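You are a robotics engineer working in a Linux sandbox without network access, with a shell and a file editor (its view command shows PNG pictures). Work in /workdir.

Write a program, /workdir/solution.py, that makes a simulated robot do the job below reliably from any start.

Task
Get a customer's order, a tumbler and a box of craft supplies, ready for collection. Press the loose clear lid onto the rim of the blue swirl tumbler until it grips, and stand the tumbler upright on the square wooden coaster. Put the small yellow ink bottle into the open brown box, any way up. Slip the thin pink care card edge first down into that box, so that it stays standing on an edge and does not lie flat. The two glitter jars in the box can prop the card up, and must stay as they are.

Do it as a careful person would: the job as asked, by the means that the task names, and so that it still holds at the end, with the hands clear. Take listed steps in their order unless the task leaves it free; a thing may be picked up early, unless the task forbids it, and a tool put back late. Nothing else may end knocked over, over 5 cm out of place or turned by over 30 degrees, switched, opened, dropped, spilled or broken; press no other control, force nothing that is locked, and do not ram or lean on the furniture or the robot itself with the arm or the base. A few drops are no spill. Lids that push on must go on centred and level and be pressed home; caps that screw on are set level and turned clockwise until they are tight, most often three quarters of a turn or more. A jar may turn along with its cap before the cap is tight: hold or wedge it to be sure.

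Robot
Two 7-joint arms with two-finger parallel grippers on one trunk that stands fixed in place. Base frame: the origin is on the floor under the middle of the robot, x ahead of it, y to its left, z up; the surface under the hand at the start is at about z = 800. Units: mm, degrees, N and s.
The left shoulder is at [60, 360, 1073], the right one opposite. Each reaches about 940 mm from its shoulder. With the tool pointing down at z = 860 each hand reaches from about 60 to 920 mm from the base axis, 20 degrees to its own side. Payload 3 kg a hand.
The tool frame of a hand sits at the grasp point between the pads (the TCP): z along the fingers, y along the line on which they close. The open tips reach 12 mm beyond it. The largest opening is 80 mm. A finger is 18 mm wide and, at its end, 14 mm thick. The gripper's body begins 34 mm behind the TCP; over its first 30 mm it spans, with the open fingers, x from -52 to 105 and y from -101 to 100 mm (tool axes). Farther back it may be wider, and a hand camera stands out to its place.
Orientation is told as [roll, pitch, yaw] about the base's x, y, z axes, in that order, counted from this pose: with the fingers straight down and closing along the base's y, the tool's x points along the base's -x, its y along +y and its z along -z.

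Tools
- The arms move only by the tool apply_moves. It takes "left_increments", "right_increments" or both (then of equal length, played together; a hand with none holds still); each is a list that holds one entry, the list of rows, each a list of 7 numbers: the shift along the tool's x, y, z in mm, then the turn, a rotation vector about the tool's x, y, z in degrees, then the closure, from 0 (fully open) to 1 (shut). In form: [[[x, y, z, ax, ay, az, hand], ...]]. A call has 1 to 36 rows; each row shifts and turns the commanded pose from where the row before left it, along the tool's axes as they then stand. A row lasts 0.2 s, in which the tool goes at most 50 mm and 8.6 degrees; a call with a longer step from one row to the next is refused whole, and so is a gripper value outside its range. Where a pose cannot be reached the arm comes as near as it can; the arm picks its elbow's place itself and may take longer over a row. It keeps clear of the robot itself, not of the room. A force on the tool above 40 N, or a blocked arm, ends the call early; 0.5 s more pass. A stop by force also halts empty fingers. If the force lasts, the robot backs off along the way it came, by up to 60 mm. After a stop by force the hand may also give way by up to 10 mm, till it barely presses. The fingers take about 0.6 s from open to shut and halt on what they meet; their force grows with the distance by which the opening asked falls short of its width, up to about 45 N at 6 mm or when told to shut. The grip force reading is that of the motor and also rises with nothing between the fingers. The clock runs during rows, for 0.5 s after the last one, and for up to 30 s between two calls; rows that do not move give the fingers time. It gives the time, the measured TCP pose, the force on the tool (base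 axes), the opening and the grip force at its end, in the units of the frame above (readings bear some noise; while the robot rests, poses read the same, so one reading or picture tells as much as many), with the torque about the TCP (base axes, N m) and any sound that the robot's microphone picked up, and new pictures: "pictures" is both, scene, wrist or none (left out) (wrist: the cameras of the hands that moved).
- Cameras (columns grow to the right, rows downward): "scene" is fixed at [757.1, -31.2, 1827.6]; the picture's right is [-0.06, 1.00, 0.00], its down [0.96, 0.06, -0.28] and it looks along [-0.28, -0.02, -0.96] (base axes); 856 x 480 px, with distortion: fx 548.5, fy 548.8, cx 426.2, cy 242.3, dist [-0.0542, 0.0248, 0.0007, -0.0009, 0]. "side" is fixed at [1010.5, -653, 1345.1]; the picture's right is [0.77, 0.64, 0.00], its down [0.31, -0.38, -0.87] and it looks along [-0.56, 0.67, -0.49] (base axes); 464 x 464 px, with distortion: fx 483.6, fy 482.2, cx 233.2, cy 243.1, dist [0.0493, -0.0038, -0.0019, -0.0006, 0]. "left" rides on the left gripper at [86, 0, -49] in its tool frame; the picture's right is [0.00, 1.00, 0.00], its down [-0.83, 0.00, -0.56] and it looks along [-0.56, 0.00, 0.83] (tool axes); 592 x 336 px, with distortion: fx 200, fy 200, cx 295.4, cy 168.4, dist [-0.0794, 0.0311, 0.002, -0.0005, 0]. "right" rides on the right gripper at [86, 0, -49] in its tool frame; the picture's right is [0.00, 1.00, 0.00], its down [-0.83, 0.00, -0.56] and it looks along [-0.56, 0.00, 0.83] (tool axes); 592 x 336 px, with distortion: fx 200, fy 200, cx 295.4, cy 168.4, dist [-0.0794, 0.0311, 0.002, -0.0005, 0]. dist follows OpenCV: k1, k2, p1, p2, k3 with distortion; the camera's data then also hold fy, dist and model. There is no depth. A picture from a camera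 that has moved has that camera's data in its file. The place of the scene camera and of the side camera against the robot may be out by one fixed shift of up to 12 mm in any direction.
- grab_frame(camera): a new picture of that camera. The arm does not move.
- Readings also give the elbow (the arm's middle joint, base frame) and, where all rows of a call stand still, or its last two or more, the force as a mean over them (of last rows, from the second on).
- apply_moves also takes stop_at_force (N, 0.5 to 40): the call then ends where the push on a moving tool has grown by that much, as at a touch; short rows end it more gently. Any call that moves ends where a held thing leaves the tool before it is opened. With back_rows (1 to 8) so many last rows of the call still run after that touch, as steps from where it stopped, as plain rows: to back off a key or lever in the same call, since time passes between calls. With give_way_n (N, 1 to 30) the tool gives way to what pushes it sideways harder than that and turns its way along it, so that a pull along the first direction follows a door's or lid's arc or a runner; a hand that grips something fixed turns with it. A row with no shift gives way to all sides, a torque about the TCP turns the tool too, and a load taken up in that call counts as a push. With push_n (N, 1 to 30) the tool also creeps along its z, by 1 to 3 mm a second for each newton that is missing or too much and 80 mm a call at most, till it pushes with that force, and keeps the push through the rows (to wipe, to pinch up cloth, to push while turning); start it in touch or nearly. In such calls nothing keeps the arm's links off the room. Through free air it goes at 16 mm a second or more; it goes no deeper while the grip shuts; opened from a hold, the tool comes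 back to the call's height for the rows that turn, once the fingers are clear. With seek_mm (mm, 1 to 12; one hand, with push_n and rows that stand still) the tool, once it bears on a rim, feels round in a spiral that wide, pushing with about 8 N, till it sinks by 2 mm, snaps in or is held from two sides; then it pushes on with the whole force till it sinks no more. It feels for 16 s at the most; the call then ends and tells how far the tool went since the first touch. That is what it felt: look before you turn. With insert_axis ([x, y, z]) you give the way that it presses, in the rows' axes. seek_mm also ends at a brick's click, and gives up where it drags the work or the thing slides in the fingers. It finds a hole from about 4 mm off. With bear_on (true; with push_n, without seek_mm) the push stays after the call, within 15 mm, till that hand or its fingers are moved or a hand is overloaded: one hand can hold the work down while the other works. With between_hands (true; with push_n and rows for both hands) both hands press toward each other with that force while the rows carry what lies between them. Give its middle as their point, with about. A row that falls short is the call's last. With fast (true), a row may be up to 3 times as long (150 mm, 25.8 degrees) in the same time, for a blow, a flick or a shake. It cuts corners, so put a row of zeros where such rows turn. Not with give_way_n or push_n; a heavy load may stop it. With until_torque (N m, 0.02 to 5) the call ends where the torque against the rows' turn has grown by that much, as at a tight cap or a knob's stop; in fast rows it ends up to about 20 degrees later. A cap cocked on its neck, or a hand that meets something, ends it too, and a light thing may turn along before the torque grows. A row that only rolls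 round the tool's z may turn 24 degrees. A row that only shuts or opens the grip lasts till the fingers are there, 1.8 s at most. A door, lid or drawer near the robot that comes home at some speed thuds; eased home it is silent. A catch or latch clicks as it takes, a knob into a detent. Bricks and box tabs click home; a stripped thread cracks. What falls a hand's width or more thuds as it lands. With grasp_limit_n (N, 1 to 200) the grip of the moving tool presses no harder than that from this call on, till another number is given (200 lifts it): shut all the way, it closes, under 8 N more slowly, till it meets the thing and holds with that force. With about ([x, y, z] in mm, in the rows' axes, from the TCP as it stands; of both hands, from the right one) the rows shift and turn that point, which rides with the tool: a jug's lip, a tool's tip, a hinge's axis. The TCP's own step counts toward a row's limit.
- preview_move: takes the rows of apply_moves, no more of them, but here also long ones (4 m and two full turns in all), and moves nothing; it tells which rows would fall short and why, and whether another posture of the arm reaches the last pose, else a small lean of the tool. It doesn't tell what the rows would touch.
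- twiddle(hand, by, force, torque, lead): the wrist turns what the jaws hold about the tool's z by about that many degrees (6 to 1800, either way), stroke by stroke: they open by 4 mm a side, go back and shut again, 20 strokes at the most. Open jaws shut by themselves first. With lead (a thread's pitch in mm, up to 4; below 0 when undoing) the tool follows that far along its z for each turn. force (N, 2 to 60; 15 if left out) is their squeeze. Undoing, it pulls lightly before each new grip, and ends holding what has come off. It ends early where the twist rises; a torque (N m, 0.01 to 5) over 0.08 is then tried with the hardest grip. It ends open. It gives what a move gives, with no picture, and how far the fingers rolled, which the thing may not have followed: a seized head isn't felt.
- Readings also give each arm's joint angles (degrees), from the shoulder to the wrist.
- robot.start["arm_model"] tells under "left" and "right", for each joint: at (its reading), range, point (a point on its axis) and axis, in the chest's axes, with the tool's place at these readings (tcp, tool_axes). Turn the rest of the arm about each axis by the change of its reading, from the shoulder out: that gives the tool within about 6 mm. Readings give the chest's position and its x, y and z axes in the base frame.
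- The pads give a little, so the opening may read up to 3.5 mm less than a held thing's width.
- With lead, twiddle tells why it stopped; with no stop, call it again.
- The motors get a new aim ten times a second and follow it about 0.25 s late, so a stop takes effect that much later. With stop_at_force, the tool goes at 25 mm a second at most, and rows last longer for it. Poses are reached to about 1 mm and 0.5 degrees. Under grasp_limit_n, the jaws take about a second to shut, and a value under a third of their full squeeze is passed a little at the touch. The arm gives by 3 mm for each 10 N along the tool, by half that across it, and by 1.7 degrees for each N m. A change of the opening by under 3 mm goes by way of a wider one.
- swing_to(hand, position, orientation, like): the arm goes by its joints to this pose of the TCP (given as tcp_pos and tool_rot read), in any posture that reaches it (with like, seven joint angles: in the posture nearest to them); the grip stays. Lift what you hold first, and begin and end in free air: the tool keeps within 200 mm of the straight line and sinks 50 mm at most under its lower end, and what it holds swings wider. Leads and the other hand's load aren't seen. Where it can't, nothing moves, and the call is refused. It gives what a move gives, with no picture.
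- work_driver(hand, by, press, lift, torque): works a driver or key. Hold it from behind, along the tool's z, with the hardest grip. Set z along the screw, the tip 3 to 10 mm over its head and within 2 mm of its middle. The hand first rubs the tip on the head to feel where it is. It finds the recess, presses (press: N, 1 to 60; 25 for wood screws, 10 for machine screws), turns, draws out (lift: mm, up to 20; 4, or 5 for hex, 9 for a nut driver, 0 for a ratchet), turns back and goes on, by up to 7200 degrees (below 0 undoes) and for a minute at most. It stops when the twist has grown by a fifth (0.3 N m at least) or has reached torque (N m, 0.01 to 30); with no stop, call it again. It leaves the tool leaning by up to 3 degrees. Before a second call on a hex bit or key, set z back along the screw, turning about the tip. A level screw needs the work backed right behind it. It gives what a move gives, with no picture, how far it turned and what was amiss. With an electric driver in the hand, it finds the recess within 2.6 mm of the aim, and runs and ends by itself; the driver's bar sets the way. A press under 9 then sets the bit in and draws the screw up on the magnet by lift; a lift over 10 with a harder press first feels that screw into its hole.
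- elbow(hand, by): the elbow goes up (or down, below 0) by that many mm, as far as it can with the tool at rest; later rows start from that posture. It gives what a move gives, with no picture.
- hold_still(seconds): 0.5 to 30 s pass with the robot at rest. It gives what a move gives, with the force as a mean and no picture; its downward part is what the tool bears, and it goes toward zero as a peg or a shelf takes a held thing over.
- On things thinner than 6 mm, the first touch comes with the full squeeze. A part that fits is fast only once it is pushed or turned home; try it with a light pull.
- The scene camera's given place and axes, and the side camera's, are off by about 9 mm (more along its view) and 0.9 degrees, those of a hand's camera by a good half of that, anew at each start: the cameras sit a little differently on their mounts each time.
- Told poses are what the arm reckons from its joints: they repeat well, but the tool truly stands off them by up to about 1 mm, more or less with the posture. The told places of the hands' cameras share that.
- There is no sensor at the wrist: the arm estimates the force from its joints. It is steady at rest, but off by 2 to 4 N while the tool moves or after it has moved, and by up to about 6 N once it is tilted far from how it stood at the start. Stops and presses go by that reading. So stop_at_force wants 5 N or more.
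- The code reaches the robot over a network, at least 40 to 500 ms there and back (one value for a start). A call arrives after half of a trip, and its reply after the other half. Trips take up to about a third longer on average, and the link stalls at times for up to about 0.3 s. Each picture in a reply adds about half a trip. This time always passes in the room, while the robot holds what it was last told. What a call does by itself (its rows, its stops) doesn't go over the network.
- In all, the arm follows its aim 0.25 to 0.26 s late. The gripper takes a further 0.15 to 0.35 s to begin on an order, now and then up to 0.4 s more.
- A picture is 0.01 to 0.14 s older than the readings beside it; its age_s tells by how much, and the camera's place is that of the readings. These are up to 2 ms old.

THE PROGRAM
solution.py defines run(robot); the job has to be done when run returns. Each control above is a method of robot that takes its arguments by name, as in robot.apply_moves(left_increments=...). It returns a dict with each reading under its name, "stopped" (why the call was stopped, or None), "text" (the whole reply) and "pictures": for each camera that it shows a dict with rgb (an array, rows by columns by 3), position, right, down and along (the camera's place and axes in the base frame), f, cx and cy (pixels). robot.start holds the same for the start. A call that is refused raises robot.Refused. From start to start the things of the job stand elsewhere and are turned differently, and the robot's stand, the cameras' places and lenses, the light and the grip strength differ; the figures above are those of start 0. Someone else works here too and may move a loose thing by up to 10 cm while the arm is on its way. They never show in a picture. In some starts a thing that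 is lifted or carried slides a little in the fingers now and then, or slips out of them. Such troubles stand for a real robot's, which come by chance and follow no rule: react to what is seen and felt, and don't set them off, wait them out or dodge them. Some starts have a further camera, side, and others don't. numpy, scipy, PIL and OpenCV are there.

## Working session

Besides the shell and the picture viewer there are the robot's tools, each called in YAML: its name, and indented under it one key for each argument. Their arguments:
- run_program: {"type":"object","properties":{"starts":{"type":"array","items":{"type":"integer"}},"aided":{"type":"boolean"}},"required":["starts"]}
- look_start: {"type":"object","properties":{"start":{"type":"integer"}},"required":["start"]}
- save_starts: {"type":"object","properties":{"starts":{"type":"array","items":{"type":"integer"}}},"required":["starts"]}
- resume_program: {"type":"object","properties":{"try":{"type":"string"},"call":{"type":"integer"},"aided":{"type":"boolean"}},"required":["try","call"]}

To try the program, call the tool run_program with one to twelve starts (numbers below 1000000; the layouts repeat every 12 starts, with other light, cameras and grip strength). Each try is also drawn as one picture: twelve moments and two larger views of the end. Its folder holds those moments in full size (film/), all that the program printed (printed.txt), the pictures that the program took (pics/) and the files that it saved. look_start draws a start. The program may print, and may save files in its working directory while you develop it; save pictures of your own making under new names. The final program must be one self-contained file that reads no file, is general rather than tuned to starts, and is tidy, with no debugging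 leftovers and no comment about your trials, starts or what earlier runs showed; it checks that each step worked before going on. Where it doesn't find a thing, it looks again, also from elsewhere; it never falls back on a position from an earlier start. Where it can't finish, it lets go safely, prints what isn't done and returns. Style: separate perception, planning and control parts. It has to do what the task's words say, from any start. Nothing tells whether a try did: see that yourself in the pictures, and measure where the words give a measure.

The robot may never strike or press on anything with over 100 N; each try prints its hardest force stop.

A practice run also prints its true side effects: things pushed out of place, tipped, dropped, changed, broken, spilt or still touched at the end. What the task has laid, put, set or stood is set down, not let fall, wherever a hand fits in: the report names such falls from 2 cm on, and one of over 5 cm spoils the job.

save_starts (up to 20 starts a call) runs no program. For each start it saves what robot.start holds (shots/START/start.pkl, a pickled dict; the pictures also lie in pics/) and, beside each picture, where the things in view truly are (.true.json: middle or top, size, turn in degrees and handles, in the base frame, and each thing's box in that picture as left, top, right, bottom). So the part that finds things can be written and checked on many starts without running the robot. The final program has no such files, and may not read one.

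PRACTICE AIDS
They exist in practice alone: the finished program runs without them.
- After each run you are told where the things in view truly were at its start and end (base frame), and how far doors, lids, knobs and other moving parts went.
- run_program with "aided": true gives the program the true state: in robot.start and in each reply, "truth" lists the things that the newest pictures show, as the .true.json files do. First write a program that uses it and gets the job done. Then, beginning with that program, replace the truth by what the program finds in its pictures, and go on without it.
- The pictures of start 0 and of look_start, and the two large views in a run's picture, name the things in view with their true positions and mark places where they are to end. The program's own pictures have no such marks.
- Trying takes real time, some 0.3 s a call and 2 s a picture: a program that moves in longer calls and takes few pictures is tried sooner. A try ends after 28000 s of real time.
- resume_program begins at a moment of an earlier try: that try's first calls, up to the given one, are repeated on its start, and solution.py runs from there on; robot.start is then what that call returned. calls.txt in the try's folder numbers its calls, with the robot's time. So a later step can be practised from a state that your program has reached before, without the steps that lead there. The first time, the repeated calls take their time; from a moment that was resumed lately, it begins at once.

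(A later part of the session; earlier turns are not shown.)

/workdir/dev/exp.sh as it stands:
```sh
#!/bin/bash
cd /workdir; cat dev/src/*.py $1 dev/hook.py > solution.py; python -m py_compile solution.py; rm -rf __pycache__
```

```bash
cd /workdir/dev/src && cat 22_fit.py 24_find.py
```

```text
@dataclass
class Sighting:
    """A shape fitted to a view, with the edge pixels that bear the fit out."""
    place: np.ndarray
    quality: float  # 0 to 1
    shown: float  # the share of the outline that nothing hides
    borne_out: float  # the share of that on which an edge lies
    edges: dict = field(default_factory=dict)
    jars: list = field(default_factory=list)


CELL = 2.5


def mean_seen(values, otherwise=0.0):
    seen = np.isfinite(values)
    return float(values[seen].mean()) if seen.any() else otherwise


def region_cells(region):
    (x0, x1), (y0, y1) = region
    return grid(np.arange(x0, x1, CELL), np.arange(y0, y1, CELL))


def around(xy, reach):
    return (xy[0] - reach, xy[0] + reach), (xy[1] - reach, xy[1] + reach)


def peaks(score, count, least):
    rows, columns = np.nonzero((score == maximum_filter(score, 9)) & (score > least))
    order = np.argsort(-score[rows, columns])[:count]
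    return list(zip(rows[order], columns[order]))


def propose(view, shape, region, count=4):
    """Rough places at which the cue drops across the shape's outline all round."""
    pad = int((shape.radius + np.hypot(*shape.half) + shape.band) / CELL) + 2
    cells = region_cells(np.array(region) + [-pad * CELL, pad * CELL])
    top = view.cue_at(shape.cue, lift(cells, (shape.low + shape.top) / 2))
    rows, columns = top.shape[0] - 2 * pad, top.shape[1] - 2 * pad

    def window(point):
        i, j = np.round(point / CELL).astype(int) + pad
        return top[i:i + rows, j:j + columns]

    yaws, scores = shape.yaws(), []
    for yaw in yaws:
        total, seen = np.zeros((2, rows, columns), np.float32)
        for point, normal in zip(*shape.outline(np.array([0, 0, yaw]), 24)):
            drop = window(point - normal * shape.band) - window(point + normal * shape.band)
            known = np.isfinite(drop)
            total += np.where(known, np.clip(drop, -0.3, 0.7), 0)
            seen += known
        scores.append(total / np.maximum(seen, 14) / 0.7)
    best, turn = np.max(scores, axis=0), np.argmax(scores, axis=0)
    return [np.r_[cells[i + pad, j + pad], yaws[turn[i, j]]] for i, j in peaks(best, count, 0.25)]


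def trace_edges(view, shape, place, swell, reach):
    """Looks for the steepest drop of the cue across the outline, widened by swell mm, up to
    reach pixels away."""
    camera = view.camera
    points, normals, tangents = shape.contour(place, camera.position)
    outward = lift(normals, 0)
    points = points + outward * swell
    start = camera.project(points)
    across, along = (camera.project(points + step) - start for step in (outward, tangents))
    scale = np.abs(across[:, 0] * along[:, 1] - across[:, 1] * along[:, 0])
    scale = np.maximum(scale / np.maximum(np.linalg.norm(along, axis=1), 1e-6), 0.05)
    steps = np.arange(-reach - 2, reach + 2.01, 0.25)
    offsets = steps / scale[:, None]
    profile = view.cue_at(shape.cue, points[:, None] + outward[:, None] * offsets[..., None])
    visible = np.isfinite(profile).all(axis=1)
    profile = np.nan_to_num(profile)
    slope = profile[:, 4:-12] - profile[:, 12:-4]
    steps = steps[8:-8]
    best = np.argmax(slope * (1 - 0.4 * (steps / reach) ** 2), axis=1)
    rows = np.arange(len(points))
    crest = np.maximum(slope - 0.7 * slope[rows, best, None], 0)
    crest *= np.abs(steps - steps[best, None]) <= 1.5
    offset = (crest @ steps) / np.maximum(crest.sum(axis=1), 1e-9) / scale
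    strong = visible & (slope[rows, best] > 0.1) & (profile[rows, best] - profile[rows, best + 16] > 0.2)
    return dict(points=points[:, :2], normals=normals, z=points[:, 2], scale=scale, offset=offset,
                visible=visible, strong=strong)


def fit(view, shape, place, reaches=(6, 3, 2)):
    """Draws the shape's outline onto the edges near a rough place."""
    place, swell = np.array(place, float), 0.0
    for reach in reaches:
        edges = trace_edges(view, shape, place, swell, reach)
        normals, arms, scale = edges["normals"], edges["points"] - place[:2], edges["scale"]
        turning = np.radians(arms[:, 0] * normals[:, 1] - arms[:, 1] * normals[:, 0])
        system = np.column_stack([normals, turning, np.ones(len(arms))]) * scale[:, None]
        wanted, change = edges["offset"] * scale, np.zeros(4)
        for width in np.geomspace(reach, 0.6, 5):
            weight = edges["strong"] / (1 + ((wanted - system @ change) / width) ** 2) ** 2
            change = np.linalg.solve((system.T * weight) @ system + np.diag([0.01, 0.01, 0.01, 1.0]),
                                     (system.T * weight) @ wanted - [0, 0, 0, swell])
        place, swell = place + change[:3], swell + change[3]
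    good = edges["strong"] & (np.abs(wanted - system @ change) < np.maximum(0.9, 1.0 * scale))
    found = edges["points"] + normals * edges["offset"][:, None]
    kept = dict(pixels=view.camera.project(lift(found, edges["z"]))[good], z=edges["z"][good],
                scale=scale[good], index=np.flatnonzero(good))
    filled = mean_seen(view.cue_at(shape.fill, shape.inside(place, view.camera.position)))
    quality = good.mean() / max(edges["visible"].mean(), 0.55) * ramp(filled, 0.3, 0.65)
    zoom = view.camera.doubt / max(view.camera.position[2] - shape.top, 30)
    leeway = 2.5 / scale.mean() + zoom * (shape.radius + np.mean(shape.half))
    return Sighting(place, quality * ramp(abs(swell) / leeway, 1.6, 1.0),
                    edges["visible"].mean(), good.sum() / max(edges["visible"].sum(), 1), kept)


def solve_mount(shape, pictures, sightings):
    """The mount of a hand's camera with which sightings of one thing from several sides agree,
    the thing's place, and how far (pixels) the worst picture stays off."""
    def misses(values):
        points, normals = shape.outline(values[6:9], 96)
        for picture, sighting in zip(pictures, sightings):
            edges = sighting.edges
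            xy = Camera(picture, values[:6]).onto_plane(edges["pixels"], edges["z"])
            if shape.radius:
                outside = np.linalg.norm(xy - values[6:8], axis=1) - shape.radius
            else:
                outside = np.sum((xy - points[edges["index"]]) * normals[edges["index"]], axis=1)
            yield outside * edges["scale"] - values[9] - values[10] * edges["scale"]

    def residuals(values):
        spread = np.array([4, 4, 4, 0.4, 0.4, 0.4, 100, 100, 100, 0.5, 0.5])
        return np.concatenate([*misses(values), (values - first) / spread])

    first = np.r_[np.zeros(6), sightings[0].place, 0, 0]
    values = least_squares(residuals, first, loss="soft_l1").x
    return values[:6], values[6:9], max(np.sqrt(np.mean(m ** 2)) for m in misses(values))


def find_flat(view, shape, region, hints):
    return [fit(view, shape, place) for place in hints + propose(view, shape, region)]


def find_rim(view, shape, region, hints):
    """Dark openings with a blue wall under them."""
    found, eye = find_flat(view, shape, region, hints), view.camera.position
    for sighting in found:
        if distance(eye[:2], sighting.place[:2]) > 4 * WALL.radius:
            blue = view.cue_at(WALL.fill, WALL.inside(sighting.place, eye))
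            sighting.quality *= ramp(mean_seen(blue, 0.2), 0.05, 0.25)
    return found


def find_wall(view, shape, region, hints):
    """Blue walls with no blue beside or over them."""
    cells, eye = region_cells(region)[::2, ::2], view.camera.position
    flanks = cells[..., None, :] + shape.radials(cells, eye, [-1, 1]) * (shape.radius + 6)
    crown = cells[..., None, :] + shape.radials(cells, eye, [-0.6, 0, 0.6]) * (shape.radius - 7)
    outside = [lift(flanks, shape.top - down) for down in (10, 70, 130)] + [lift(crown, shape.top)]
    score = 0
    for sign, points in ((1, shape.inside(cells, eye)), (-1, np.concatenate(outside, -2))):
        blue = view.cue_at(shape.fill, points)
        score += sign * np.nansum(blue, -1) / np.maximum(np.isfinite(blue).sum(-1), 0.6 * blue.shape[-1])
    places = hints + [np.r_[cells[i, j], 0] for i, j in peaks(score, 3, 0.3)]
    return [fit(view, shape, place, (8, 4, 3, 2)) for place in places]


def find_bottle(view, shape, region, hints):
    """Spots of yellow with a black cap over them and mostly bare table round them."""
    cells = region_cells(np.array(region) + [-35, 35])
    ink, cap, bare = (np.nan_to_num(view.cue_at(cue, lift(cells, TABLE + z)), nan=unseen)
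                      for cue, z, unseen in (("yellow", 27, 0), ("cap", 68, 0), ("grey", 27, 0.7)))
    ring = cv2.circle(np.zeros((27, 27), np.float32), (13, 13), 12, 1.0, 2)
    ink, cap = cv2.blur(ink, (11, 11)), cv2.blur(cap, (7, 7))
    slant = np.linalg.norm(cells - view.camera.position[:2], axis=2) / (view.camera.position[2] - TABLE)
    expected = 0.12 + 0.3 * ramp(slant, 0.1, 0.6)  # from straight above the cap hides most of the ink
    score = (ramp(ink / expected, 0.2, 1.0) * ramp(cap, 0.3, 0.8)
             * ramp(cv2.filter2D(bare, -1, ring / ring.sum()), 0.25, 0.6))
    found = []
    for i, j in peaks(score * (1 + 0.1 * ink + 0.2 * cap), 3, 0.3):
        sighting = fit(view, shape, np.r_[cells[i, j], 0], (4, 3, 2))
        sighting.quality = score[i, j] * ramp(sighting.quality, -0.2, 0.6)
        found.append(sighting)
    return found


def find_fallen(view, shape, region, hints):
    """Small black blots (cap and nozzle) that point away from some yellow, on a bare table."""
    def seen(cue, along, across, unseen):
        points = np.einsum("nij,abj->nabi", turns, grid(along, across)) + middle
        return np.nan_to_num(view.cue_at(cue, lift(points, shape.top)), nan=unseen).mean((1, 2))

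    cells = region_cells(np.array(region) + [-50, 50])
    black = np.nan_to_num(view.cue_at(shape.cue, lift(cells, shape.top))) > 0.5
    _, labels, stats, _ = cv2.connectedComponentsWithStats(black.astype(np.uint8))
    turns = np.array([turn_matrix(yaw) for yaw in range(0, 360, 3)])
    found = []
    for label in np.flatnonzero(np.abs(stats[:, cv2.CC_STAT_AREA] * CELL ** 2 - 700) < 450):
        middle = cells[labels == label].mean(axis=0)
        blot = cells[labels == label] - middle
        spread = (blot @ turns[..., 0].T).std(axis=0)
        ink = seen(shape.fill, np.arange(-70, -34, 3), np.arange(-12, 13, 3), 0.0)
        beside = np.arange(-88, 21, 6), [-32, -26, 26, 32]
        score = (ramp(ink - 2 * seen(shape.fill, *beside, 0.0), 0.02, 0.15)
                 * ramp(seen("grey", *beside, 0.7), 0.25, 0.6)
                 * ramp(spread / spread.min().clip(1), 1.1, 1.5))
        if score.max() > 0.1 and 3.3 < spread.min() and spread.max() < 18:
            yaw = bearing((0, 0), (score * ink) ** 2 @ turns[..., 0])
            back = shape.half[0] - (blot @ heading(yaw)).max()
            found.append(Sighting(np.r_[middle - back * heading(yaw), yaw], score.max(), 1.0, 1.0))
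    return found


def find_box(view, shape, region, hints):
    """Brown boxes round two white jar lids."""
    region = np.array(region) + [-60, 60]
    lids = [fit(view, JAR, place, (4, 2, 2)) for place in propose(view, JAR, region, 6)]
    found = []
    for one, other in itertools.combinations([lid for lid in lids if lid.quality > 0.35], 2):
        span = other.place[:2] - one.place[:2]
        if 40 < np.linalg.norm(span) < 200:
            yaw = bearing(one.place, other.place)
            sighting = fit(view, shape, np.r_[one.place[:2] + span / 2, yaw], (8, 4, 2))
            sighting.jars = [one.place[:2], other.place[:2]]
            found.append(sighting)
    if not any(sighting.quality > 0.6 for sighting in found):
        found += [fit(view, shape, place, (8, 4, 2)) for place in hints]
    return found


def sightings(view, shape, region, hints=()):
    """Where the view may show the thing, the likeliest place first. Hints are tried as well."""
    finder = {RIM: find_rim, WALL: find_wall, RAISED_WALL: find_wall, CAP: find_bottle,
              FALLEN: find_fallen, BOX: find_box}
    found = finder.get(shape, find_flat)(view, shape, region, list(hints))
    return sorted(found, key=lambda sighting: -sighting.quality)


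def sighting_near(view, shape, last):
    """The thing round its last place, turned as little as its symmetry allows; None if it does
    not show. Right at that place a poorer fit will do."""
    found = [sighting for sighting in sightings(view, shape, around(last, 130), [last])
             if sighting.quality >= (0.4 if distance(sighting.place[:2], last[:2]) < 6 else 0.6)]
    if not found:
        return None
    best = found[0]
    place = np.r_[best.place[:2], last[2] + wrap(best.place[2] - last[2], shape.symmetry)]
    if abs(wrap(place[2] - best.place[2])) > 1:
        again = fit(view, shape, place, (2,))
        place, best.edges = again.place, again.edges
    best.place = place
    return best


def refit(view, shape, place):
    """How far a view bears out a place that is already well known."""
    return fit(view, shape, place, (4, 3, 2))


def patch_in_box(view, box, cue):
    """The middle of what shows of that cue through the box's opening; None if nothing does."""
    cells = box[:2] + grid(*(np.arange(5 - half, half - 4) for half in BOX.half)) @ turn_matrix(
        box[2]).T
    patch = cv2.blur(np.nan_to_num(view.cue_at(cue, lift(cells, BOX.top))), (9, 9))
    return cells[patch > 0.8 * patch.max()].mean(axis=0) if patch.max() > 0.3 else None


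def card_stands(view, box):
    """Whether the card shows in the box, and not lying across the top of it."""
    across = sightings(view, CARD.higher(JAR.top - TABLE), around(box, BOX.half[0]))
    return (patch_in_box(view, box, "pink") is not None
            and not any(sighting.quality > 0.75 for sighting in across))


def way_is_bare(view, start, goal, reach):
    """Whether the view shows only table within reach of the line between two places, as far as
    it shows anything there."""
    along = np.arange(0, distance(start[:2], goal[:2]), CELL)
    cells = grid(along, np.arange(-reach, reach, CELL)) @ turn_matrix(bearing(start, goal)).T
    bare = view.cue_at("grey", lift(start[:2] + cells, TABLE))
    return bool(cv2.blur(np.nan_to_num(bare, nan=1.0), (7, 7)).min() > 0.35)


def held_card(view, pose, expected):
    """The corners, in the tool's axes, of the card that another hand holds in that pose: the
    expected ones, unless it is seen to have slid or turned. The view is turned so that the card's
    plane stands for the table."""
    camera, axes = view.camera, tool_axes(pose)
    side = np.sign((camera.position - pose[:3]) @ axes[:, 1])
    plane = np.array([[0, side, 0], [0, 0, side], [1, 0, 0]])
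    camera.position = (camera.position - pose[:3]) @ axes @ plane + [0, 0, CARD.top]
    camera.axes = (axes @ plane).T @ camera.axes
    middle = np.r_[(expected.mean(axis=0) @ plane)[:2], 0]
    found = sightings(view, CARD, around(middle, 40), [middle])[0]
    slid, _, turned = found.place - middle
    print("held card", found.place - middle, found.quality, found.shown)
    if found.quality < 0.5 or (abs(slid) < 5 and abs(wrap(turned, 180)) < 6):
        return expected
    return (CARD.corners(found.place)[:4] - [0, 0, TABLE]) @ plane.T


WORKSPACE = ((350.0, 1080.0), (-750.0, 750.0))


def agreed(views, shape):
    """The sightings that the views bear out best, with their votes, the best first."""
    seen = [sightings(view, shape, WORKSPACE) for view in views]
    ranked = []
    for sighting in itertools.chain(*seen):
        votes = sum(max([0] + [other.quality - 0.35 for other in found
                               if distance(other.place[:2], sighting.place[:2]) < 40])
                    for found in seen)
        if sighting.quality > 0.5:
            ranked.append((votes, sighting))
    return sorted(ranked, key=lambda entry: (-entry[0], -entry[1].quality))


@dataclass
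class Edge:
    """The table's edge toward the robot: a point on it and the heading square onto the table."""
    point: np.ndarray
    inward: float

    def depth(self, xy):
        return (xy - self.point) @ heading(self.inward)

    def at_depth(self, xy, depth):
        """The point abreast of xy that lies so far inside the edge."""
        return xy + heading(self.inward) * (depth - self.depth(xy))


def find_table_edge(views, guess, reach, width, length):
    """The straight line within reach of the guess across which the views change colour most,
    over a strip of that width and length; None if no line stands out."""
    depths, along = np.arange(-reach - width, reach + width + 1.0), np.arange(-length / 2, length / 2, 8)
    angles = guess.inward + np.arange(-4, 4.1, 0.5)
    strength = np.zeros((len(angles), len(depths) - width))
    for view, (i, angle) in itertools.product(views, enumerate(angles)):
        pixels = view.camera.project(lift(grid(depths, along) @ turn_matrix(angle).T + guess.point, TABLE))
        change = 0
        for weight, channel in ((1, view.light), (2, view.red), (2, view.blue)):
            strip = sample(np.where(view.clear, channel, np.nan), pixels)
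            change = change + weight * np.abs(cv2.blur(np.nan_to_num(strip[width:] - strip[:-width]), (5, 3)))
        line = np.minimum(change, 0.2).mean(axis=1)
        strength[i] += np.sqrt(np.maximum(line - np.median(line), 0)) / len(views)
    i, j = np.unravel_index(np.argmax(strength), strength.shape)
    crest = np.maximum(strength[i] - 0.8 * strength[i, j], 0) * (np.abs(np.arange(strength.shape[1]) - j) <= width)
    if strength[i, j] < 0.12:
        return None
    depth = np.average(depths[:-width] + width / 2, weights=crest)
    return Edge(guess.point + heading(angles[i]) * depth, angles[i])
```

```bash
cd /workdir/dev/src && cat 30_planning.py 32_visits.py
```

```text
# ----------------------------------------------------------------------------------------------
# Planning
# ----------------------------------------------------------------------------------------------

def box_points(x, y, z, spacing=18.0):
    """Points on the surface of the box that spans the three ranges."""
    ticks = [np.linspace(a, b, int(np.ceil((b - a) / spacing)) + 1) for a, b in (x, y, z)]
    grid = np.stack(np.meshgrid(*ticks, indexing="ij"), -1)
    surface = np.ones(grid.shape[:3], bool)
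    surface[1:-1, 1:-1, 1:-1] = False
    return grid[surface]


OPEN = 80.0  # the widest opening
FINGERTIP = 12.3  # beyond the grasp point
GRIPPER_BODY = np.vstack([box_points((-22, 22), (-101, 101), (-64, -34)),
                          box_points((-32, 32), (-104, 104), (-100, -64)),
                          box_points((-52, -22), (-22, 22), (-80, -34)),
                          box_points((62, 108), (-24, 24), (-85, -34))])


class ArmModel:
    """Kinematics and rough shape of one arm."""

    def __init__(self, start, side):
        model, chest = start["arm_model"][side], np.array(start["chest position"])
        self.zero = np.array(model["at"])
        self.low, self.high = np.array(model["range"], float).T
        self.low[3] = 30.0  # the elbow is stretched out here
        self.points = np.array(model["point"]) + chest
        self.shoulder = self.points[0, :2]
        self.axes = np.array(model["axis"]) / np.linalg.norm(model["axis"], axis=1)[:, None]
        self.cross = np.array([np.cross(np.eye(3), axis) for axis in self.axes])
        self.tcp = np.array(model["tcp"]) + chest
        self.tool = np.array(model["tool_axes"]).T
        self.mirror = 1.0 if side == "right" else -1.0

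    def forward(self, joints):
        """The tool's place and axes, and a point on each joint's axis and its direction."""
        angles = np.radians(joints - self.zero)[:, None, None]
        turns = (np.eye(3) + np.sin(angles) * self.cross
                 + (1 - np.cos(angles)) * self.cross @ self.cross)
        rotation, shift, points, axes = np.eye(3), np.zeros(3), [], []
        for turn, point, axis in zip(turns, self.points, self.axes):
            points.append(rotation @ point + shift)
            axes.append(rotation @ axis)
            rotation = rotation @ turn
            shift = points[-1] - rotation @ point
        return rotation @ self.tcp + shift, rotation @ self.tool, np.array(points), np.array(axes)

    def solve(self, pose, joints, rounds=12):
        """The nearby joint angles that give the pose, or None."""
        wanted = tool_axes(pose)
        for _ in range(rounds):
            tcp, tool, points, axes = self.forward(joints)
            error = np.r_[(pose[:3] - tcp) / 300, Rotation.from_matrix(wanted @ tool.T).as_rotvec()]
            if np.linalg.norm(error) < 3e-3:
                return joints
            jacobian = np.vstack([np.cross(axes, tcp - points).T / 300, axes.T])
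            change = jacobian.T @ np.linalg.solve(jacobian @ jacobian.T + 1e-3 * np.eye(6), error)
            change = np.degrees(change)
            joints = joints + change * min(1.0, 20 / np.abs(change).max())
        return None

    def may_reach(self, pose):
        """A quick test that rules out poses that are plainly too far off."""
        axis = tool_axes(pose)[:, 2]
        offset = pose[:3] - 207 * axis - self.points[0]
        along = offset @ axis
        return np.hypot(along, np.sqrt(offset @ offset - along ** 2) - 88) < 712

    def has_slack(self, joints, margin=8.0):
        return joints is not None and min((joints - self.low).min(),
                                          (self.high - joints).min()) > margin

    def balls(self, joints):
        """Centres and radii of balls that cover the arm from the elbow to the gripper."""
        tcp, tool, points, axes = self.forward(joints)
        elbow, wrist = points[3], points[5]
        forearm, inward = axes[4] * self.mirror, axes[5] * self.mirror
        balls = [(tcp - tool[:, 2] * back, 52) for back in (135, 170, 207, 240)]
        balls += [(tcp - tool[:, 2] * 128 + tool[:, 1] * across, 34) for across in (-55, 55)]
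        balls += [(wrist, 60), (wrist + inward * 70, 60), (elbow, 95)]
        balls += [(wrist - forearm * back + inward * out, radius)
                  for back, out, radius in ((70, 90, 45), (140, 70, 55), (210, 20, 70),
                                            (290, 0, 70))]
        return np.array([b[0] for b in balls]), np.array([b[1] for b in balls], float)


@dataclass
class Block:
    """An upright obstacle: a rectangle, widened all round by radius, up to the height top."""
    xy: np.ndarray
    top: float
    half: tuple = (0.0, 0.0)
    radius: float = 0.0
    yaw: float = 0.0

    def gaps(self, points):
        beyond = np.abs((points[:, :2] - self.xy) @ turn_matrix(self.yaw)) - self.half
        side = (np.linalg.norm(np.maximum(beyond, 0), axis=1)
                + np.minimum(beyond.max(axis=1), 0) - self.radius)
        above = points[:, 2] - self.top
        return (np.hypot(np.maximum(side, 0), np.maximum(above, 0))
                + np.minimum(np.maximum(side, above), 0))


def least_gap(points, obstacles, radii=0.0):
    return min([np.inf] + [(obstacle.gaps(points) - radii).min() for obstacle in obstacles])


def gripper_gap(pose, obstacles):
    return least_gap(GRIPPER_BODY @ tool_axes(pose).T + pose[:3], obstacles)


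def finger_gap(pose, opening, obstacles):
    fingers = box_points((-9, 9), (-opening / 2 - 24, opening / 2 + 24), (-20, FINGERTIP))
    return least_gap(fingers @ tool_axes(pose).T + pose[:3], obstacles)


def rehearse(model, joints, route, obstacles):
    """The least room that the arm has along the route; minus infinity if it cannot follow it."""
    room = np.inf
    for start, goal in zip(route, route[1:]):
        for pose in between(start, goal, 60, 20):
            joints = model.solve(pose, joints)
            if not model.has_slack(joints):
                return -np.inf
            centres, radii = model.balls(joints)
            room = min(room, gripper_gap(pose, obstacles), least_gap(centres, obstacles, radii))
    return room


def route_over(start, goal, blocks, hang):
    """The way up, across and down for a hand whose load hangs down that far."""
    change = np.abs(goal - start)
    if np.hypot(*change[:2]) < 20 and change[3:].max() < 5:
        return [goal]
    line = lift(np.linspace(start[:2], goal[:2], 12), TABLE)
    height = hang + max([CLUTTER] + [b.top + 15 for b in blocks if b.gaps(line).min() < 140])
    return [at_height(start, max(height, start[2])), at_height(goal, max(height, goal[2])), goal]


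def choose(options, blocks, wanted=20.0, last_hang=0.0):
    """Of the options (a hand and the poses that it is to visit), the first that leaves the wanted
    room all the way, or else the roomiest. On its last leg the hand has a load that hangs down
    by last_hang."""
    best, most = None, 3.0
    for hand, stops in options:
        if min(gripper_gap(stop, blocks) for stop in stops) <= most:
            continue
        if not all(hand.model.may_reach(stop) for stop in stops):
            continue
        route = [hand.pose]
        for stop in stops:
            hang = max(hand.hang(), last_hang * (stop is stops[-1]))
            route += route_over(route[-1], stop, blocks, hang)
        room = rehearse(hand.model, hand.joints, route, blocks)
        if room >= wanted:
            return hand, stops
        if room > most + 1:
            best, most = (hand, stops), room
    if best is None:
        raise Setback("no way to reach the place was found")
    return best


def grip_pose(point, yaw, pitch=0.0, roll=0.0, ahead=0.0):
    """The pose at which the point lies on the tool's axis, that far ahead of the grasp point."""
    return backed(make_pose(point, point[2], yaw, pitch, roll), ahead)


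def windings(yaw, period=360.0):
    """The yaws within the wrist's range that are the same as this one, the least wound first."""
    yaws = wrap(yaw, period) + period * np.arange(-15, 16)
    return sorted(yaws[np.abs(yaws) < 230], key=abs)


def stances(hands, *pitch_groups):
    """Hands, yaws and pitches with which to take hold of a round thing, the plainest first."""
    return [(hand, yaw, pitch) for pitches in pitch_groups for hand in hands
            for pitch in pitches for yaw in windings(0.0, 15.0) if abs(yaw) <= 180]


# Joint angles that suit a hand that is parked, points down, lies on its side, or points ahead
PARKED_POSTURE = np.array([-4.0, -34, -7, 132, -4, 82, -10])
DOWN_POSTURE = np.array([15.0, 10, 5, 100, 0, 75, -60])
LEVEL_POSTURE = np.array([40.0, 40, 10, 145, -110, 100, 90])
AHEAD_POSTURE = np.array([25.0, -12, 6, 135, -117, 54, -48])


# Each of the following gives options for choose. Where a hand works on a thing, its first pose is
# the one from which it looks at it.

def vantages(hands, shape, place, turn=0.0, up=0.0):
    """Poses from which a hand's camera sees the thing well: a box across its long side, a wall
    from some way off, other things from above."""
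    back, above = {WALL: (80, 55), RAISED_WALL: (80, 55), RIM: (0, 110)}.get(shape, (0, 160))
    yaws = np.add(place[2] + 90, [0, 15, -15]) if shape is BOX else [0, 30, -30, 60, -60]
    for pitch, hand, more, yaw in itertools.product((0, -20, -40), hands, (0, 90, 180), yaws):
        yaw = wrap(yaw, 180) + turn
        point = lift(place[:2] - back * heading(yaw), shape.top)
        pose = grip_pose(point, yaw, pitch, ahead=above + up + more)
        if pose[2] > CLUTTER + hand.hang() - 20:
            yield hand, [pose]


def circuit_poses(hand, xy, yaw, z):
    """Poses over a thing, about that yaw and height, for measuring the camera's mount."""
    for up, back, turn in itertools.product((0, 50, 110), (0, 30, -30), (0, 20, -20)):
        yield hand, [make_pose(xy + back * heading(yaw + turn), z + up, yaw + turn)]


def lid_visits(hands, top, goal):
    """Look, grasp the brim with the very fingertips, and bring the lid's top to the goal."""
    for hand, yaw, pitch in stances(hands, (0,), (10, -10), (20, -20), (35,)):
        grasp = grip_pose(raised(top, -BRIM / 2), yaw, pitch, ahead=9.5)
        yield hand, [raised(grasp, 130), grasp, shifted(grasp, goal - top)]


def closing_along(options, stop, angle):
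    """Those options in which the fingers close along that heading at the given stop."""
    return (option for option in options if abs(wrap(option[1][stop][5] + 90 - angle, 180)) < 10)


def lid_entry(seat, rim):
    """The poses that bring a lid home: it is tilted so that one side of its plug dips into the
    rim, pushed against the wall there, levelled, and centred."""
    yaw, pitch = seat[5], seat[4]
    brink = rim[:2] + heading(yaw) * RIM.radius
    toe = (lift(brink, RIM.top - PLUG) - seat[:3]) @ tool_axes(seat)
    poses = []
    for ahead, height, tilt in ((-7, 20, 13), (-7, 7, 13), (-7, -3, 13), (5, -3, 13), (5.5, -4, 0),
                                (0, -5.5, 0)):
        pose = make_pose(brink + heading(yaw) * ahead, RIM.top + height, yaw, pitch + tilt)
        poses.append(shifted(pose, -tool_axes(pose) @ toe))
    return poses


def press_visits(hands, rim):
    """Touch the middle of the lid on the tumbler with shut fingers."""
    top = lift(rim[:2], RIM.top + BRIM)
    for hand, yaw, pitch in [(hands[0], hands[0].pose[5], 0)] + stances(hands, (0,), (15, -15)):
        yield hand, [grip_pose(top, yaw, pitch, ahead=FINGERTIP)]


def top_grasps(hands, wall, place, coaster):
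    """Look, grasp the tumbler from above, just under its lid, and stand it on the coaster."""
    onto_coaster = lift(coaster[:2] - place[:2], COASTER.top - wall.low)
    for hand, yaw, pitch in stances(hands, (0,), (10, -10)):
        grasp = grip_pose(lift(place[:2], wall.top - (11 if pitch else 16)), yaw, pitch,
                          ahead=5 if pitch else 0)
        look = shifted(grasp, lift(-80 * heading(yaw), 70))
        yield hand, [look, grasp, shifted(grasp, onto_coaster)]


def side_grasps(hands, wall, place, coaster):
    """The same with the hand pointing ahead, its camera on top, which reaches farther."""
    for hand, aside in itertools.product(hands, (40, 30, 50)):
        first, last = (bearing(hand.model.shoulder, xy) + (aside - 180) * hand.outward
                       for xy in (place, coaster))
        grasp = grip_pose(lift(place[:2], wall.top - 22), first, 90, ahead=6)
        stand = grip_pose(lift(coaster[:2], RAISED_WALL.top - 22), last, 90, ahead=6)
        yield hand, [raised(backed(grasp, 120), 15), grasp, stand]


def bottle_visits(hand, bottle, yaw, blocks):
    """Look, and grasp the bottle's cap, at that yaw if it can be."""
    for _, yaw, _ in [(hand, yaw, 0)] + stances([hand], (0,)):
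        grasp = make_pose(bottle, CAP.top - 6, yaw)
        if finger_gap(grasp, 50, blocks) > 3:
            yield hand, [raised(grasp, 100), grasp]


def laying_visits(hands, bottle, spots):
    """Look, grasp the fallen bottle from above, and lay it down on a free spot with its cap
    toward the robot."""
    yaws = windings(bottle[2], 180)
    for along, spot, hand, yaw in itertools.product((-18, -34, 19), spots, hands, yaws):
        grasp = make_pose(bottle[:2] + along * heading(bottle[2]), TABLE + 16, yaw)
        for last in windings(yaw + 180 - bottle[2]):
            yield hand, [raised(grasp, 140), grasp, make_pose(spot + [20 - along, 0], grasp[2], last)]


def righting_visits(hands, bottle):
    """Look, grasp the fallen bottle's cap with the tool leaning over the nozzle, and stand the
    bottle up by leaning the tool the other way."""
    cap = bottle[:2] + 21 * heading(bottle[2])
    for hand, yaw, last in itertools.product(hands, windings(bottle[2]), (0, 30, -30)):
        yield hand, [make_pose(cap, TABLE + 160, yaw),
                     grip_pose(lift(cap, TABLE + 14), yaw, 40, ahead=5),
                     grip_pose(lift(cap, CAP.top - 3), last, -45, ahead=5)]


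def berth_visits(hands, box):
    """Stand the bottle in an end of the box, the fingers closing across the box."""
    ends = [box[:2] + heading(box[2]) * side * (BOX.half[0] - 30) for side in (-1, 1)]
    for hand in hands:
        for end in sorted(ends, key=lambda xy: distance(xy, hand.model.shoulder)):
            for yaw in windings(box[2], 180):
                yield hand, [make_pose(end, CAP.top - 6 + BOX_FLOOR - TABLE, yaw)]


# How far inside the table's edge a thing's middle lies when it is pinched there, and how far
# ahead of the grasp point it then is
OVERHUNG = {CARD: 25.0, LID: 10.0}
PINCH_AHEAD = {CARD: 49.5, LID: 29.0}
INSIDE = 75.0  # how far inside the edge the card is turned


def pinch_route(hand, shape, place):
    """The way by which a hand on its side comes to pinch a thing that overhangs the table."""
    pinch = grip_pose(lift(place[:2], (TABLE + shape.top) / 2), place[2] - 90 * hand.outward,
                      roll=90 * hand.outward, ahead=PINCH_AHEAD[shape])
    return [raised(backed(pinch, 50), 150), backed(pinch, 50), pinch]


def rolled_over(pose):
    """The pose of a hand on its side after half a turn about the tool's axis."""
    return make_pose(pose, pose[2], wrap(pose[5] + 180), roll=-pose[3])


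def plan_pinch(hands, shape, xy, edge, blocks):
    """The hand that is to pinch the thing, and the thing's place at the table's edge for that."""
    table = Block(edge.point + heading(edge.inward) * 1000, TABLE, (1000, 2000), yaw=edge.inward)
    abreast = edge.at_depth(xy, OVERHUNG[shape])
    asides = sorted(range(-420, 421, 30), key=abs)
    for hand, aside, slant in itertools.product(hands, asides, (20, 28, 12)):
        place = np.r_[abreast + heading(edge.inward + 90) * aside,
                      edge.inward + slant * hand.outward]
        route = pinch_route(hand, shape, place)
        last = [route[-1]] + [rolled_over(route[-1])] * (shape is LID)
        if (not 100 < place[1] * hand.outward < 320
                or min(gripper_gap(pose, [table]) for pose in last) < 8
                or least_gap(shape.corners(place), blocks) < 15):
            continue
        joints = hand.model.solve(route[0], LEVEL_POSTURE, rounds=40)
        if hand.model.has_slack(joints, 12) and rehearse(hand.model, joints, route, blocks) > 25:
            return hand, place
    raise Setback(f"there is no room at the table's edge to take the {shape.name}")


def next_slide(card, goal, edge):
    """Where to slide the card next on its way to the goal, and whether it is to turn on the way;
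    None once it is there. It is only turned while it lies wholly on the table, near the edge."""
    askew = abs(wrap(goal[2] - card[2], 180))
    astray = abs((goal - card)[:2] @ heading(edge.inward + 90))
    depth = edge.depth(card[:2])
    if askew < 8:
        return None if astray < 15 and abs(depth - OVERHUNG[CARD]) < 3 else (goal, False)
    return np.r_[edge.at_depth(goal[:2], INSIDE), goal[2]], -13 < depth - INSIDE < 20


def slide_visits(hand, card, goal, turning, edge):
    """Look, set both fingertips on the card, and slide it: spread along it, so that it turns with
    them, or close together across it. Near the edge they bear on the half that has the table
    under it."""
    turn = 1.08 * wrap(goal[2] - card[2], 180) * turning  # the card lags a little
    inward = heading(edge.inward + wrap(card[2] - edge.inward, 180))
    near_edge = min(edge.depth(goal[:2]), edge.depth(card[:2])) < 50
    offset = inward * (25 if near_edge else 0)
    yaws = windings(card[2] + 90, 180) if turning else windings(card[2], 180) + windings(card[2], 15)
    for yaw in yaws:
        start = make_pose(card[:2] + offset, CARD.top + FINGERTIP, yaw)
        yield hand, [raised(start, 110), start, make_pose(goal[:2] + offset, start[2], yaw + turn)]


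def slot_visits(hand, box, jars, bottle, corners):
    """Slip the card down between the jars and a long wall, on the side away from the bottle and
    leaning a little, till its lowest corner is just over the floor."""
    middle = box[:2] + heading(box[2]) * ((np.mean(jars, axis=0) - box[:2]) @ heading(box[2]))
    sides = sorted((heading(box[2] + turn) for turn in (90, -90)), key=lambda side: side[0])
    if bottle is not None:
        sides.sort(key=lambda side: distance(bottle, middle + 35 * side) < 65)
    lowest = corners[np.argmax(corners[:, 2])]
    foot = [lowest[0] - CARD.half[1] * np.sign(lowest[0] - corners[:, 0].mean()), 0, lowest[2]]
    for side, lean, yaw in itertools.product(sides, (6.0, -6.0), windings(box[2], 180)):
        roll = lean * np.sign(side @ heading(yaw + 90))
        slot = make_pose(middle + side * (34.5 + 0.75 * lean), BOX_FLOOR + 12, yaw, roll=roll)
        slot = shifted(slot, -tool_axes(slot) @ foot)
        yield hand, [backed(slot, 105), slot]
```

```bash
cd /workdir/dev/src && cat 40_control.py 50_bench.py
```

```text
# ----------------------------------------------------------------------------------------------
# Control
# ----------------------------------------------------------------------------------------------

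@dataclass
class Load:
    """A thing in a hand."""
    name: str
    grasp: np.ndarray  # the pose in which it was taken
    corners: np.ndarray  # in the tool's axes


class Hand:
    """One arm with its gripper and camera, and their newest readings."""

    def __init__(self, robot, side):
        self.robot, self.side = robot, side
        self.outward = 1.0 if side == "left" else -1.0
        self.model = ArmModel(robot.start, side)
        self.mount = None  # of the camera, once measured
        self.opening = OPEN  # as last asked for
        self.load = None
        self.sounds = ""
        self.read(robot.start, 0.0)

    def read(self, reply, near_yaw):
        self.pose = read_pose(reply[self.side + "_tcp_pos"], reply[self.side + "_tool_rot"],
                              near_yaw)
        self.joints = np.array(reply[self.side + "_joint angles"])
        self.width = reply[self.side + "_width"]
        self.force = np.array(reply[self.side + "_force"])
        self.sounds += str(reply.get("heard") or "")
        self.stopped = reply["stopped"]
        if self.load and ("left the tool" in str(self.stopped) or not self.holds(self.load.name)):
            name, self.load = self.load.name, None
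            raise Slip(name, self.pose[:2])

    def holds(self, name):
        least, most = GRIP_WIDTHS[name]
        return least <= self.width <= most

    def hang(self):
        """How far the hand, with its load, reaches down from the grasp point."""
        if not self.load:
            return 50.0
        return max(-(self.load.corners @ tool_axes(self.pose)[2]).min(), 25.0)

    def upright(self):
        return np.hypot(*self.pose[3:5]) < 45

    def play(self, poses, **options):
        """One call through the poses."""
        rows = []
        for start, goal in zip([self.pose] + poses, poses):
            axes = tool_axes(start)
            turn = Rotation.from_matrix(axes.T @ tool_axes(goal)).as_rotvec(degrees=True)
            rows.append(np.r_[axes.T @ (goal - start)[:3], turn, 1 - self.opening / OPEN].tolist())
        reply = self.robot.apply_moves(**{self.side + "_increments": [rows]}, **options)
        self.read(reply, (self.pose[5] + poses[-1][5]) / 2)

    def follow(self, route, step=40.0, turn=7.0, **options):
        """Moves through the route's poses. Tells whether nothing stopped it."""
        poses = []
        for goal in route:
            poses += between(poses[-1] if poses else self.pose, goal, step, turn)
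        for i in range(0, len(poses), 30):
            self.play(poses[i:i + 30], **options)
            if self.stopped:
                return False
        return True

    def move(self, *route, step=40.0, **options):
        """Moves through free air."""
        if not self.follow(route, step, **options):
            raise Setback(f"the {self.side} hand has met something")
        if distance(self.pose[:3], route[-1][:3]) > 12:
            raise Setback(f"the {self.side} hand did not get where it should")

    def settle(self, pose, within=1.0):
        """Moves to a pose close by and trims what is left over."""
        self.move(pose, step=15)
        for _ in range(3):
            left = pose - self.pose
            if np.hypot(*left[:2]) > within or np.abs(left[3:]).max() > 0.4:
                self.play([self.pose + 0.7 * left])

    def lower(self, by, force=6.0, step=3.0):
        """Goes straight down until it meets something. Tells whether it did."""
        return not self.follow([raised(self.pose, -by)], step, stop_at_force=force)

    def rise(self, by, step=20.0):
        self.move(raised(self.pose, by), step=step)

    def swing(self, pose, like):
        """Goes to the pose by the joints, into the posture nearest to like."""
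        angles = attitude(pose).as_euler("xyz", degrees=True)
        try:
            reply = self.robot.swing_to(hand=self.side, position=pose[:3].tolist(),
                                        orientation=angles.tolist(), like=like.tolist())
        except self.robot.Refused as refusal:
            raise Setback(f"the {self.side} arm cannot swing round: {refusal}") from refusal
        self.read(reply, pose[5])
        if self.stopped:
            raise Setback(f"the {self.side} hand has met something")

    def open(self, opening=OPEN):
        self.opening, self.load = opening, None
        self.play([self.pose])

    def let_go(self, opening):
        """Opens and draws back; sideways first if the fingers are left with little room, so that
        they do not catch under a brim."""
        tight = self.load is not None and opening - self.width < 15 and self.upright()
        self.open(opening)
        if tight:
            self.follow([shifted(self.pose, 45 * tool_axes(self.pose)[:, 0])], step=8)
        self.follow([backed(self.pose, 70)], step=15)

    def take(self, name, corners, force=200.0):
        """Shuts the fingers on the thing with these corners."""
        self.opening = 0.0
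        self.play([self.pose], grasp_limit_n=force)
        self.play([self.pose] * 2)
        if not self.holds(name):
            raise Setback(f"the {self.side} hand did not get hold of the {name}")
        self.load = Load(name, self.pose, (corners - self.pose[:3]) @ tool_axes(self.pose))

    def picture(self):
        """A picture taken once the hand has come to rest."""
        self.play([self.pose])
        return self.robot.grab_frame(camera=self.side)["pictures"][self.side]

    def view(self, picture=None):
        """What the hand's camera sees, but for the hand itself and its load."""
        view = View(picture or self.picture(), self.mount)
        self.hide_fingers(view)
        if self.load:
            self.hide(view, self.load.corners)
        return view

    def hide(self, view, points):
        view.hide(points @ tool_axes(self.pose).T + self.pose[:3])

    def hide_fingers(self, view):
        inner, slack = self.width / 2, 7.0 if self.mount is None else 2.5
        self.hide(view, box_points((-30, 24), (-100, 100), (-40, -33), 200))
        tip = box_points((-9 - slack, 9 + slack), (inner - slack, inner + 15 + slack),
                         (-6, 12 + slack), 50)
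        root = box_points((-12, 12 + slack), (inner - slack, inner + 28 + slack), (-34, -30), 50)
        for sign in (-1, 1):
            self.hide(view, np.vstack([tip, root]) * [1, sign, 1])



class Bench:
    """The two hands and what is known of the table: finds things, and gets hands to them."""

    def __init__(self, robot):
        self.robot = robot
        self.hands = [Hand(robot, "right"), Hand(robot, "left")]
        self.busy = self.hands[0]  # the hand that was last sent out
        # By each thing's name: the shape by which it shows at present, where it last stood on
        # the table, and where it was when it slipped out of a hand
        self.shapes = {shape.name: shape for shape in (RIM, LID, COASTER, BOX, CAP, CARD)}
        self.places, self.dropped = {}, {}
        self.jars = []
        self.mistaken = []  # shapes, and spots at which a closer look did not find them
        self.survey_views = []

    def standing(self):
        """The places of the things that are not in a hand."""
        held = [hand.load.name for hand in self.hands if hand.load]
        return {name: place for name, place in self.places.items() if name not in held}

    def block(self, name):
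        shape, place = self.shapes[name], self.places[name]
        return Block(place[:2], shape.crown, shape.half, shape.radius + shape.beside, place[2])

    def blocks(self, *but):
        """The things on the table as obstacles, but for the flat card and those named."""
        return [self.block(name) for name in self.standing() if name not in ("card", *but)]

    def nearest_hands(self, place):
        return sorted(self.hands, key=lambda hand: distance(hand.model.shoulder, place[:2]))

    # Getting about

    def other(self, hand):
        return self.hands[hand is self.hands[0]]

    def park(self, hand):
        """Takes the arm out of the way, and into its usual posture."""
        rest = make_pose((420, 450 * hand.outward), TABLE + 400, 0)
        if not hand.upright():
            hand.follow([at_height(hand.pose, TABLE + 400)])
        elif distance(hand.pose, rest) > 20:
            hand.follow([at_height(hand.pose, max(hand.pose[2], RAISED_WALL.top + 65))])
            hand.move(rest)
        if np.abs(hand.joints - PARKED_POSTURE).max() > 20:
            hand.swing(rest, PARKED_POSTURE)

    def travel(self, hand, pose):
        self.park(self.other(hand))
        self.busy = hand
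        if not hand.load:
            hand.opening = OPEN
        hand.move(*route_over(hand.pose, pose, self.blocks(), hand.hang()))

    def swing_out(self, hand, pose, posture):
        """Brings the hand over the pose, pointing down, and swings it into that pose."""
        self.travel(hand, make_pose(pose, max(pose[2], TABLE + 250), np.clip(pose[5], -90, 90)))
        hand.swing(pose, posture)

    def look_from(self, options):
        """Takes a hand to the first of the poses that is to be had, and gives its view."""
        hand, (pose,) = choose(options, self.blocks())
        self.travel(hand, pose)
        return hand.view()

    # Finding things

    def survey(self):
        """Looks over the table with the arms out of the way."""
        for hand in self.hands:
            self.park(hand)
        scene = self.robot.grab_frame(camera="scene")["pictures"]["scene"]
        self.survey_views = [hand.view() for hand in self.hands] + [View(scene)]

    def outlooks(self, name):
        """Further views of the table, one by one; first of where the thing has dropped."""
        spots = [((430, 150), 0), ((430, -200), 0), ((600, 380), -60), ((600, -420), 60),
                 ((660, 100), -140), ((660, -220), 140)]
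        if name in self.dropped:
            x, y = np.clip(self.dropped[name], (450, -450), (700, 450))
            spots = [((x, y + aside), 0) for aside in (60, -60)] + spots
        for xy, yaw in spots:
            hand = self.nearest_hands(xy)[0]
            self.travel(hand, make_pose(xy, TABLE + 300, yaw))
            yield hand.view()

    def likelihood(self, shape, xy):
        """A spot counts for less where a closer look has found nothing, or far from where the
        thing has dropped, and for nothing if the shape's height does not go with the coaster."""
        if shape in (WALL, RAISED_WALL, LID, RAISED_LID) and "coaster" in self.places:
            gap = self.block("coaster").gaps(lift([xy], 0.0))[0]
            if (gap < (35 if shape.name == "lid" else 10)) != (shape in (RAISED_WALL, RAISED_LID)):
                return 0.0
        doubts = sum(other is shape and distance(spot, xy) < 40 for other, spot in self.mistaken)
        doubts += distance(self.dropped.get(shape.name, xy), xy) > 300
        return 1 / (1 + 2 * doubts)

    def pick_out(self, name, views, least):
        """Notes the place on which the views agree. Tells whether there is one."""
        shapes = [self.shapes[name]]
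        if name in self.dropped or any(shape.name == name for shape, _ in self.mistaken):
            shapes = next((guises for guises in GUISES if shapes[0] in guises), shapes)
        entries = [(votes * self.likelihood(shape, sighting.place[:2]), shape, sighting)
                   for shape in shapes for votes, sighting in agreed(views, shape)]
        votes, shape, sighting = max(entries, key=lambda entry: entry[0], default=(0, None, None))
        if votes >= least:
            self.note(shape, sighting)
        return votes >= least

    def note(self, shape, sighting):
        self.shapes[shape.name], self.places[shape.name] = shape, sighting.place
        if sighting.jars:
            self.jars = sighting.jars

    def find(self, name):
        """The thing's place; it is searched for if it is not known."""
        if name not in self.places:
            self.survey()
            views, outlooks = list(self.survey_views), self.outlooks(name)
            while not self.pick_out(name, views, 0.8):
                view = next(outlooks, None)
                if view is not None:
                    views.append(view)
                elif self.pick_out(name, views, 0.3):
                    break
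                else:
                    raise Setback(f"the {name} is nowhere to be seen")
        return self.places[name]

    def sight(self, view, name):
        """Notes the thing's place from a close view. Gives the sighting; None if the thing does
        not show round its last place."""
        tumbler = self.standing().get("tumbler")
        if name != "tumbler" and tumbler is not None:
            view.hide(RAISED_WALL.corners(tumbler, 2))
        sighting = sighting_near(view, self.shapes[name], self.places[name])
        if sighting:
            self.note(self.shapes[name], sighting)
        return sighting

    def forget(self, name):
        self.mistaken.append((self.shapes[name], self.places.pop(name)[:2]))
        raise Setback(f"the {name} is not where it was thought to be")

    def close_views(self, name):
        """Views of the thing from three sides, one by one."""
        place = self.find(name)
        for turn, up in ((0, 0), (45, 100), (-45, 100)):
            yield self.look_from(vantages(self.nearest_hands(place), self.shapes[name], place,
                                          turn, up))

    def inspect(self, name):
        """Measures the thing's place with an empty hand. Gives the view in which it showed."""
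        for view in self.close_views(name):
            if self.sight(view, name):
                return view
        return self.forget(name)

    def calibrate(self, hand, name):
        """Measures how the hand's camera sits, from pictures of one thing taken all round."""
        shape, pictures, seen = self.shapes[name], [], []
        low = max(shape.top + 43, TABLE + 160)
        for yaw, z in ((0, low + 100), (-45, low), (60, low), (165, low)):
            options = circuit_poses(hand, self.find(name)[:2], -hand.outward * yaw, z)
            self.travel(hand, choose(options, self.blocks())[1][0])
            pictures.append(hand.picture())
            seen.append(self.sight(hand.view(pictures[-1]), name) or self.forget(name))
        mount, place, miss = solve_mount(shape, pictures, seen)
        if miss < 1.5:
            seen = [fit(View(picture, mount), shape, place, (3, 2)) for picture in pictures]
            mount, place, miss = solve_mount(shape, pictures, seen)
        if not miss < 1.0:
            raise Setback(f"the pictures of the {name} do not agree")
        hand.mount, self.places[name] = mount, place

    def replan(self, plan):
        """What plan gives; if it finds no way from where the arms are, from where they park."""
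        try:
            return plan()
        except Setback:
            if any(hand.load or not hand.upright() for hand in self.hands):
                raise
        for hand in self.hands:
            self.park(hand)
        return plan()

    def approach(self, name, plan):
        """Brings a hand to the first of the poses that plan gives, and looks. If the thing is
        elsewhere by then, it plans anew. Gives the hand and the poses, set right by the look."""
        for _ in range(4):
            hand, stops = self.replan(plan)
            self.travel(hand, stops[0])
            last = self.places[name]
            if not self.sight(hand.view(), name):
                raise Setback(f"the {name} does not show where it stood")
            change = self.places[name] - last
            if np.hypot(*change[:2]) < 8 and abs(change[2]) < (6 if name == "bottle" else 3):
                return hand, [stops[0], shifted(stops[1], change[:2]), *stops[2:]]
        raise Setback(f"the {name} does not keep still")

    def confirm(self, hand, name, within=4.0):
        """A last look from close by, to see that the thing has not been moved."""
        place = self.places[name]
        sighting = refit(hand.view(), self.shapes[name], place)
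        if sighting.shown > 0.15 and (sighting.borne_out < 0.3
                                      or distance(sighting.place[:2], place[:2]) > within):
            raise Setback(f"the {name} has been moved")
```

```bash
cd /workdir && dev/exp.sh dev/e2.py && wc -l solution.py && ls runs | tail -8
```

```text
2026 solution.py
025_start51
025_start52
026_start53
026_start54
026_start55
026_start56
026_start57
026_start58
```

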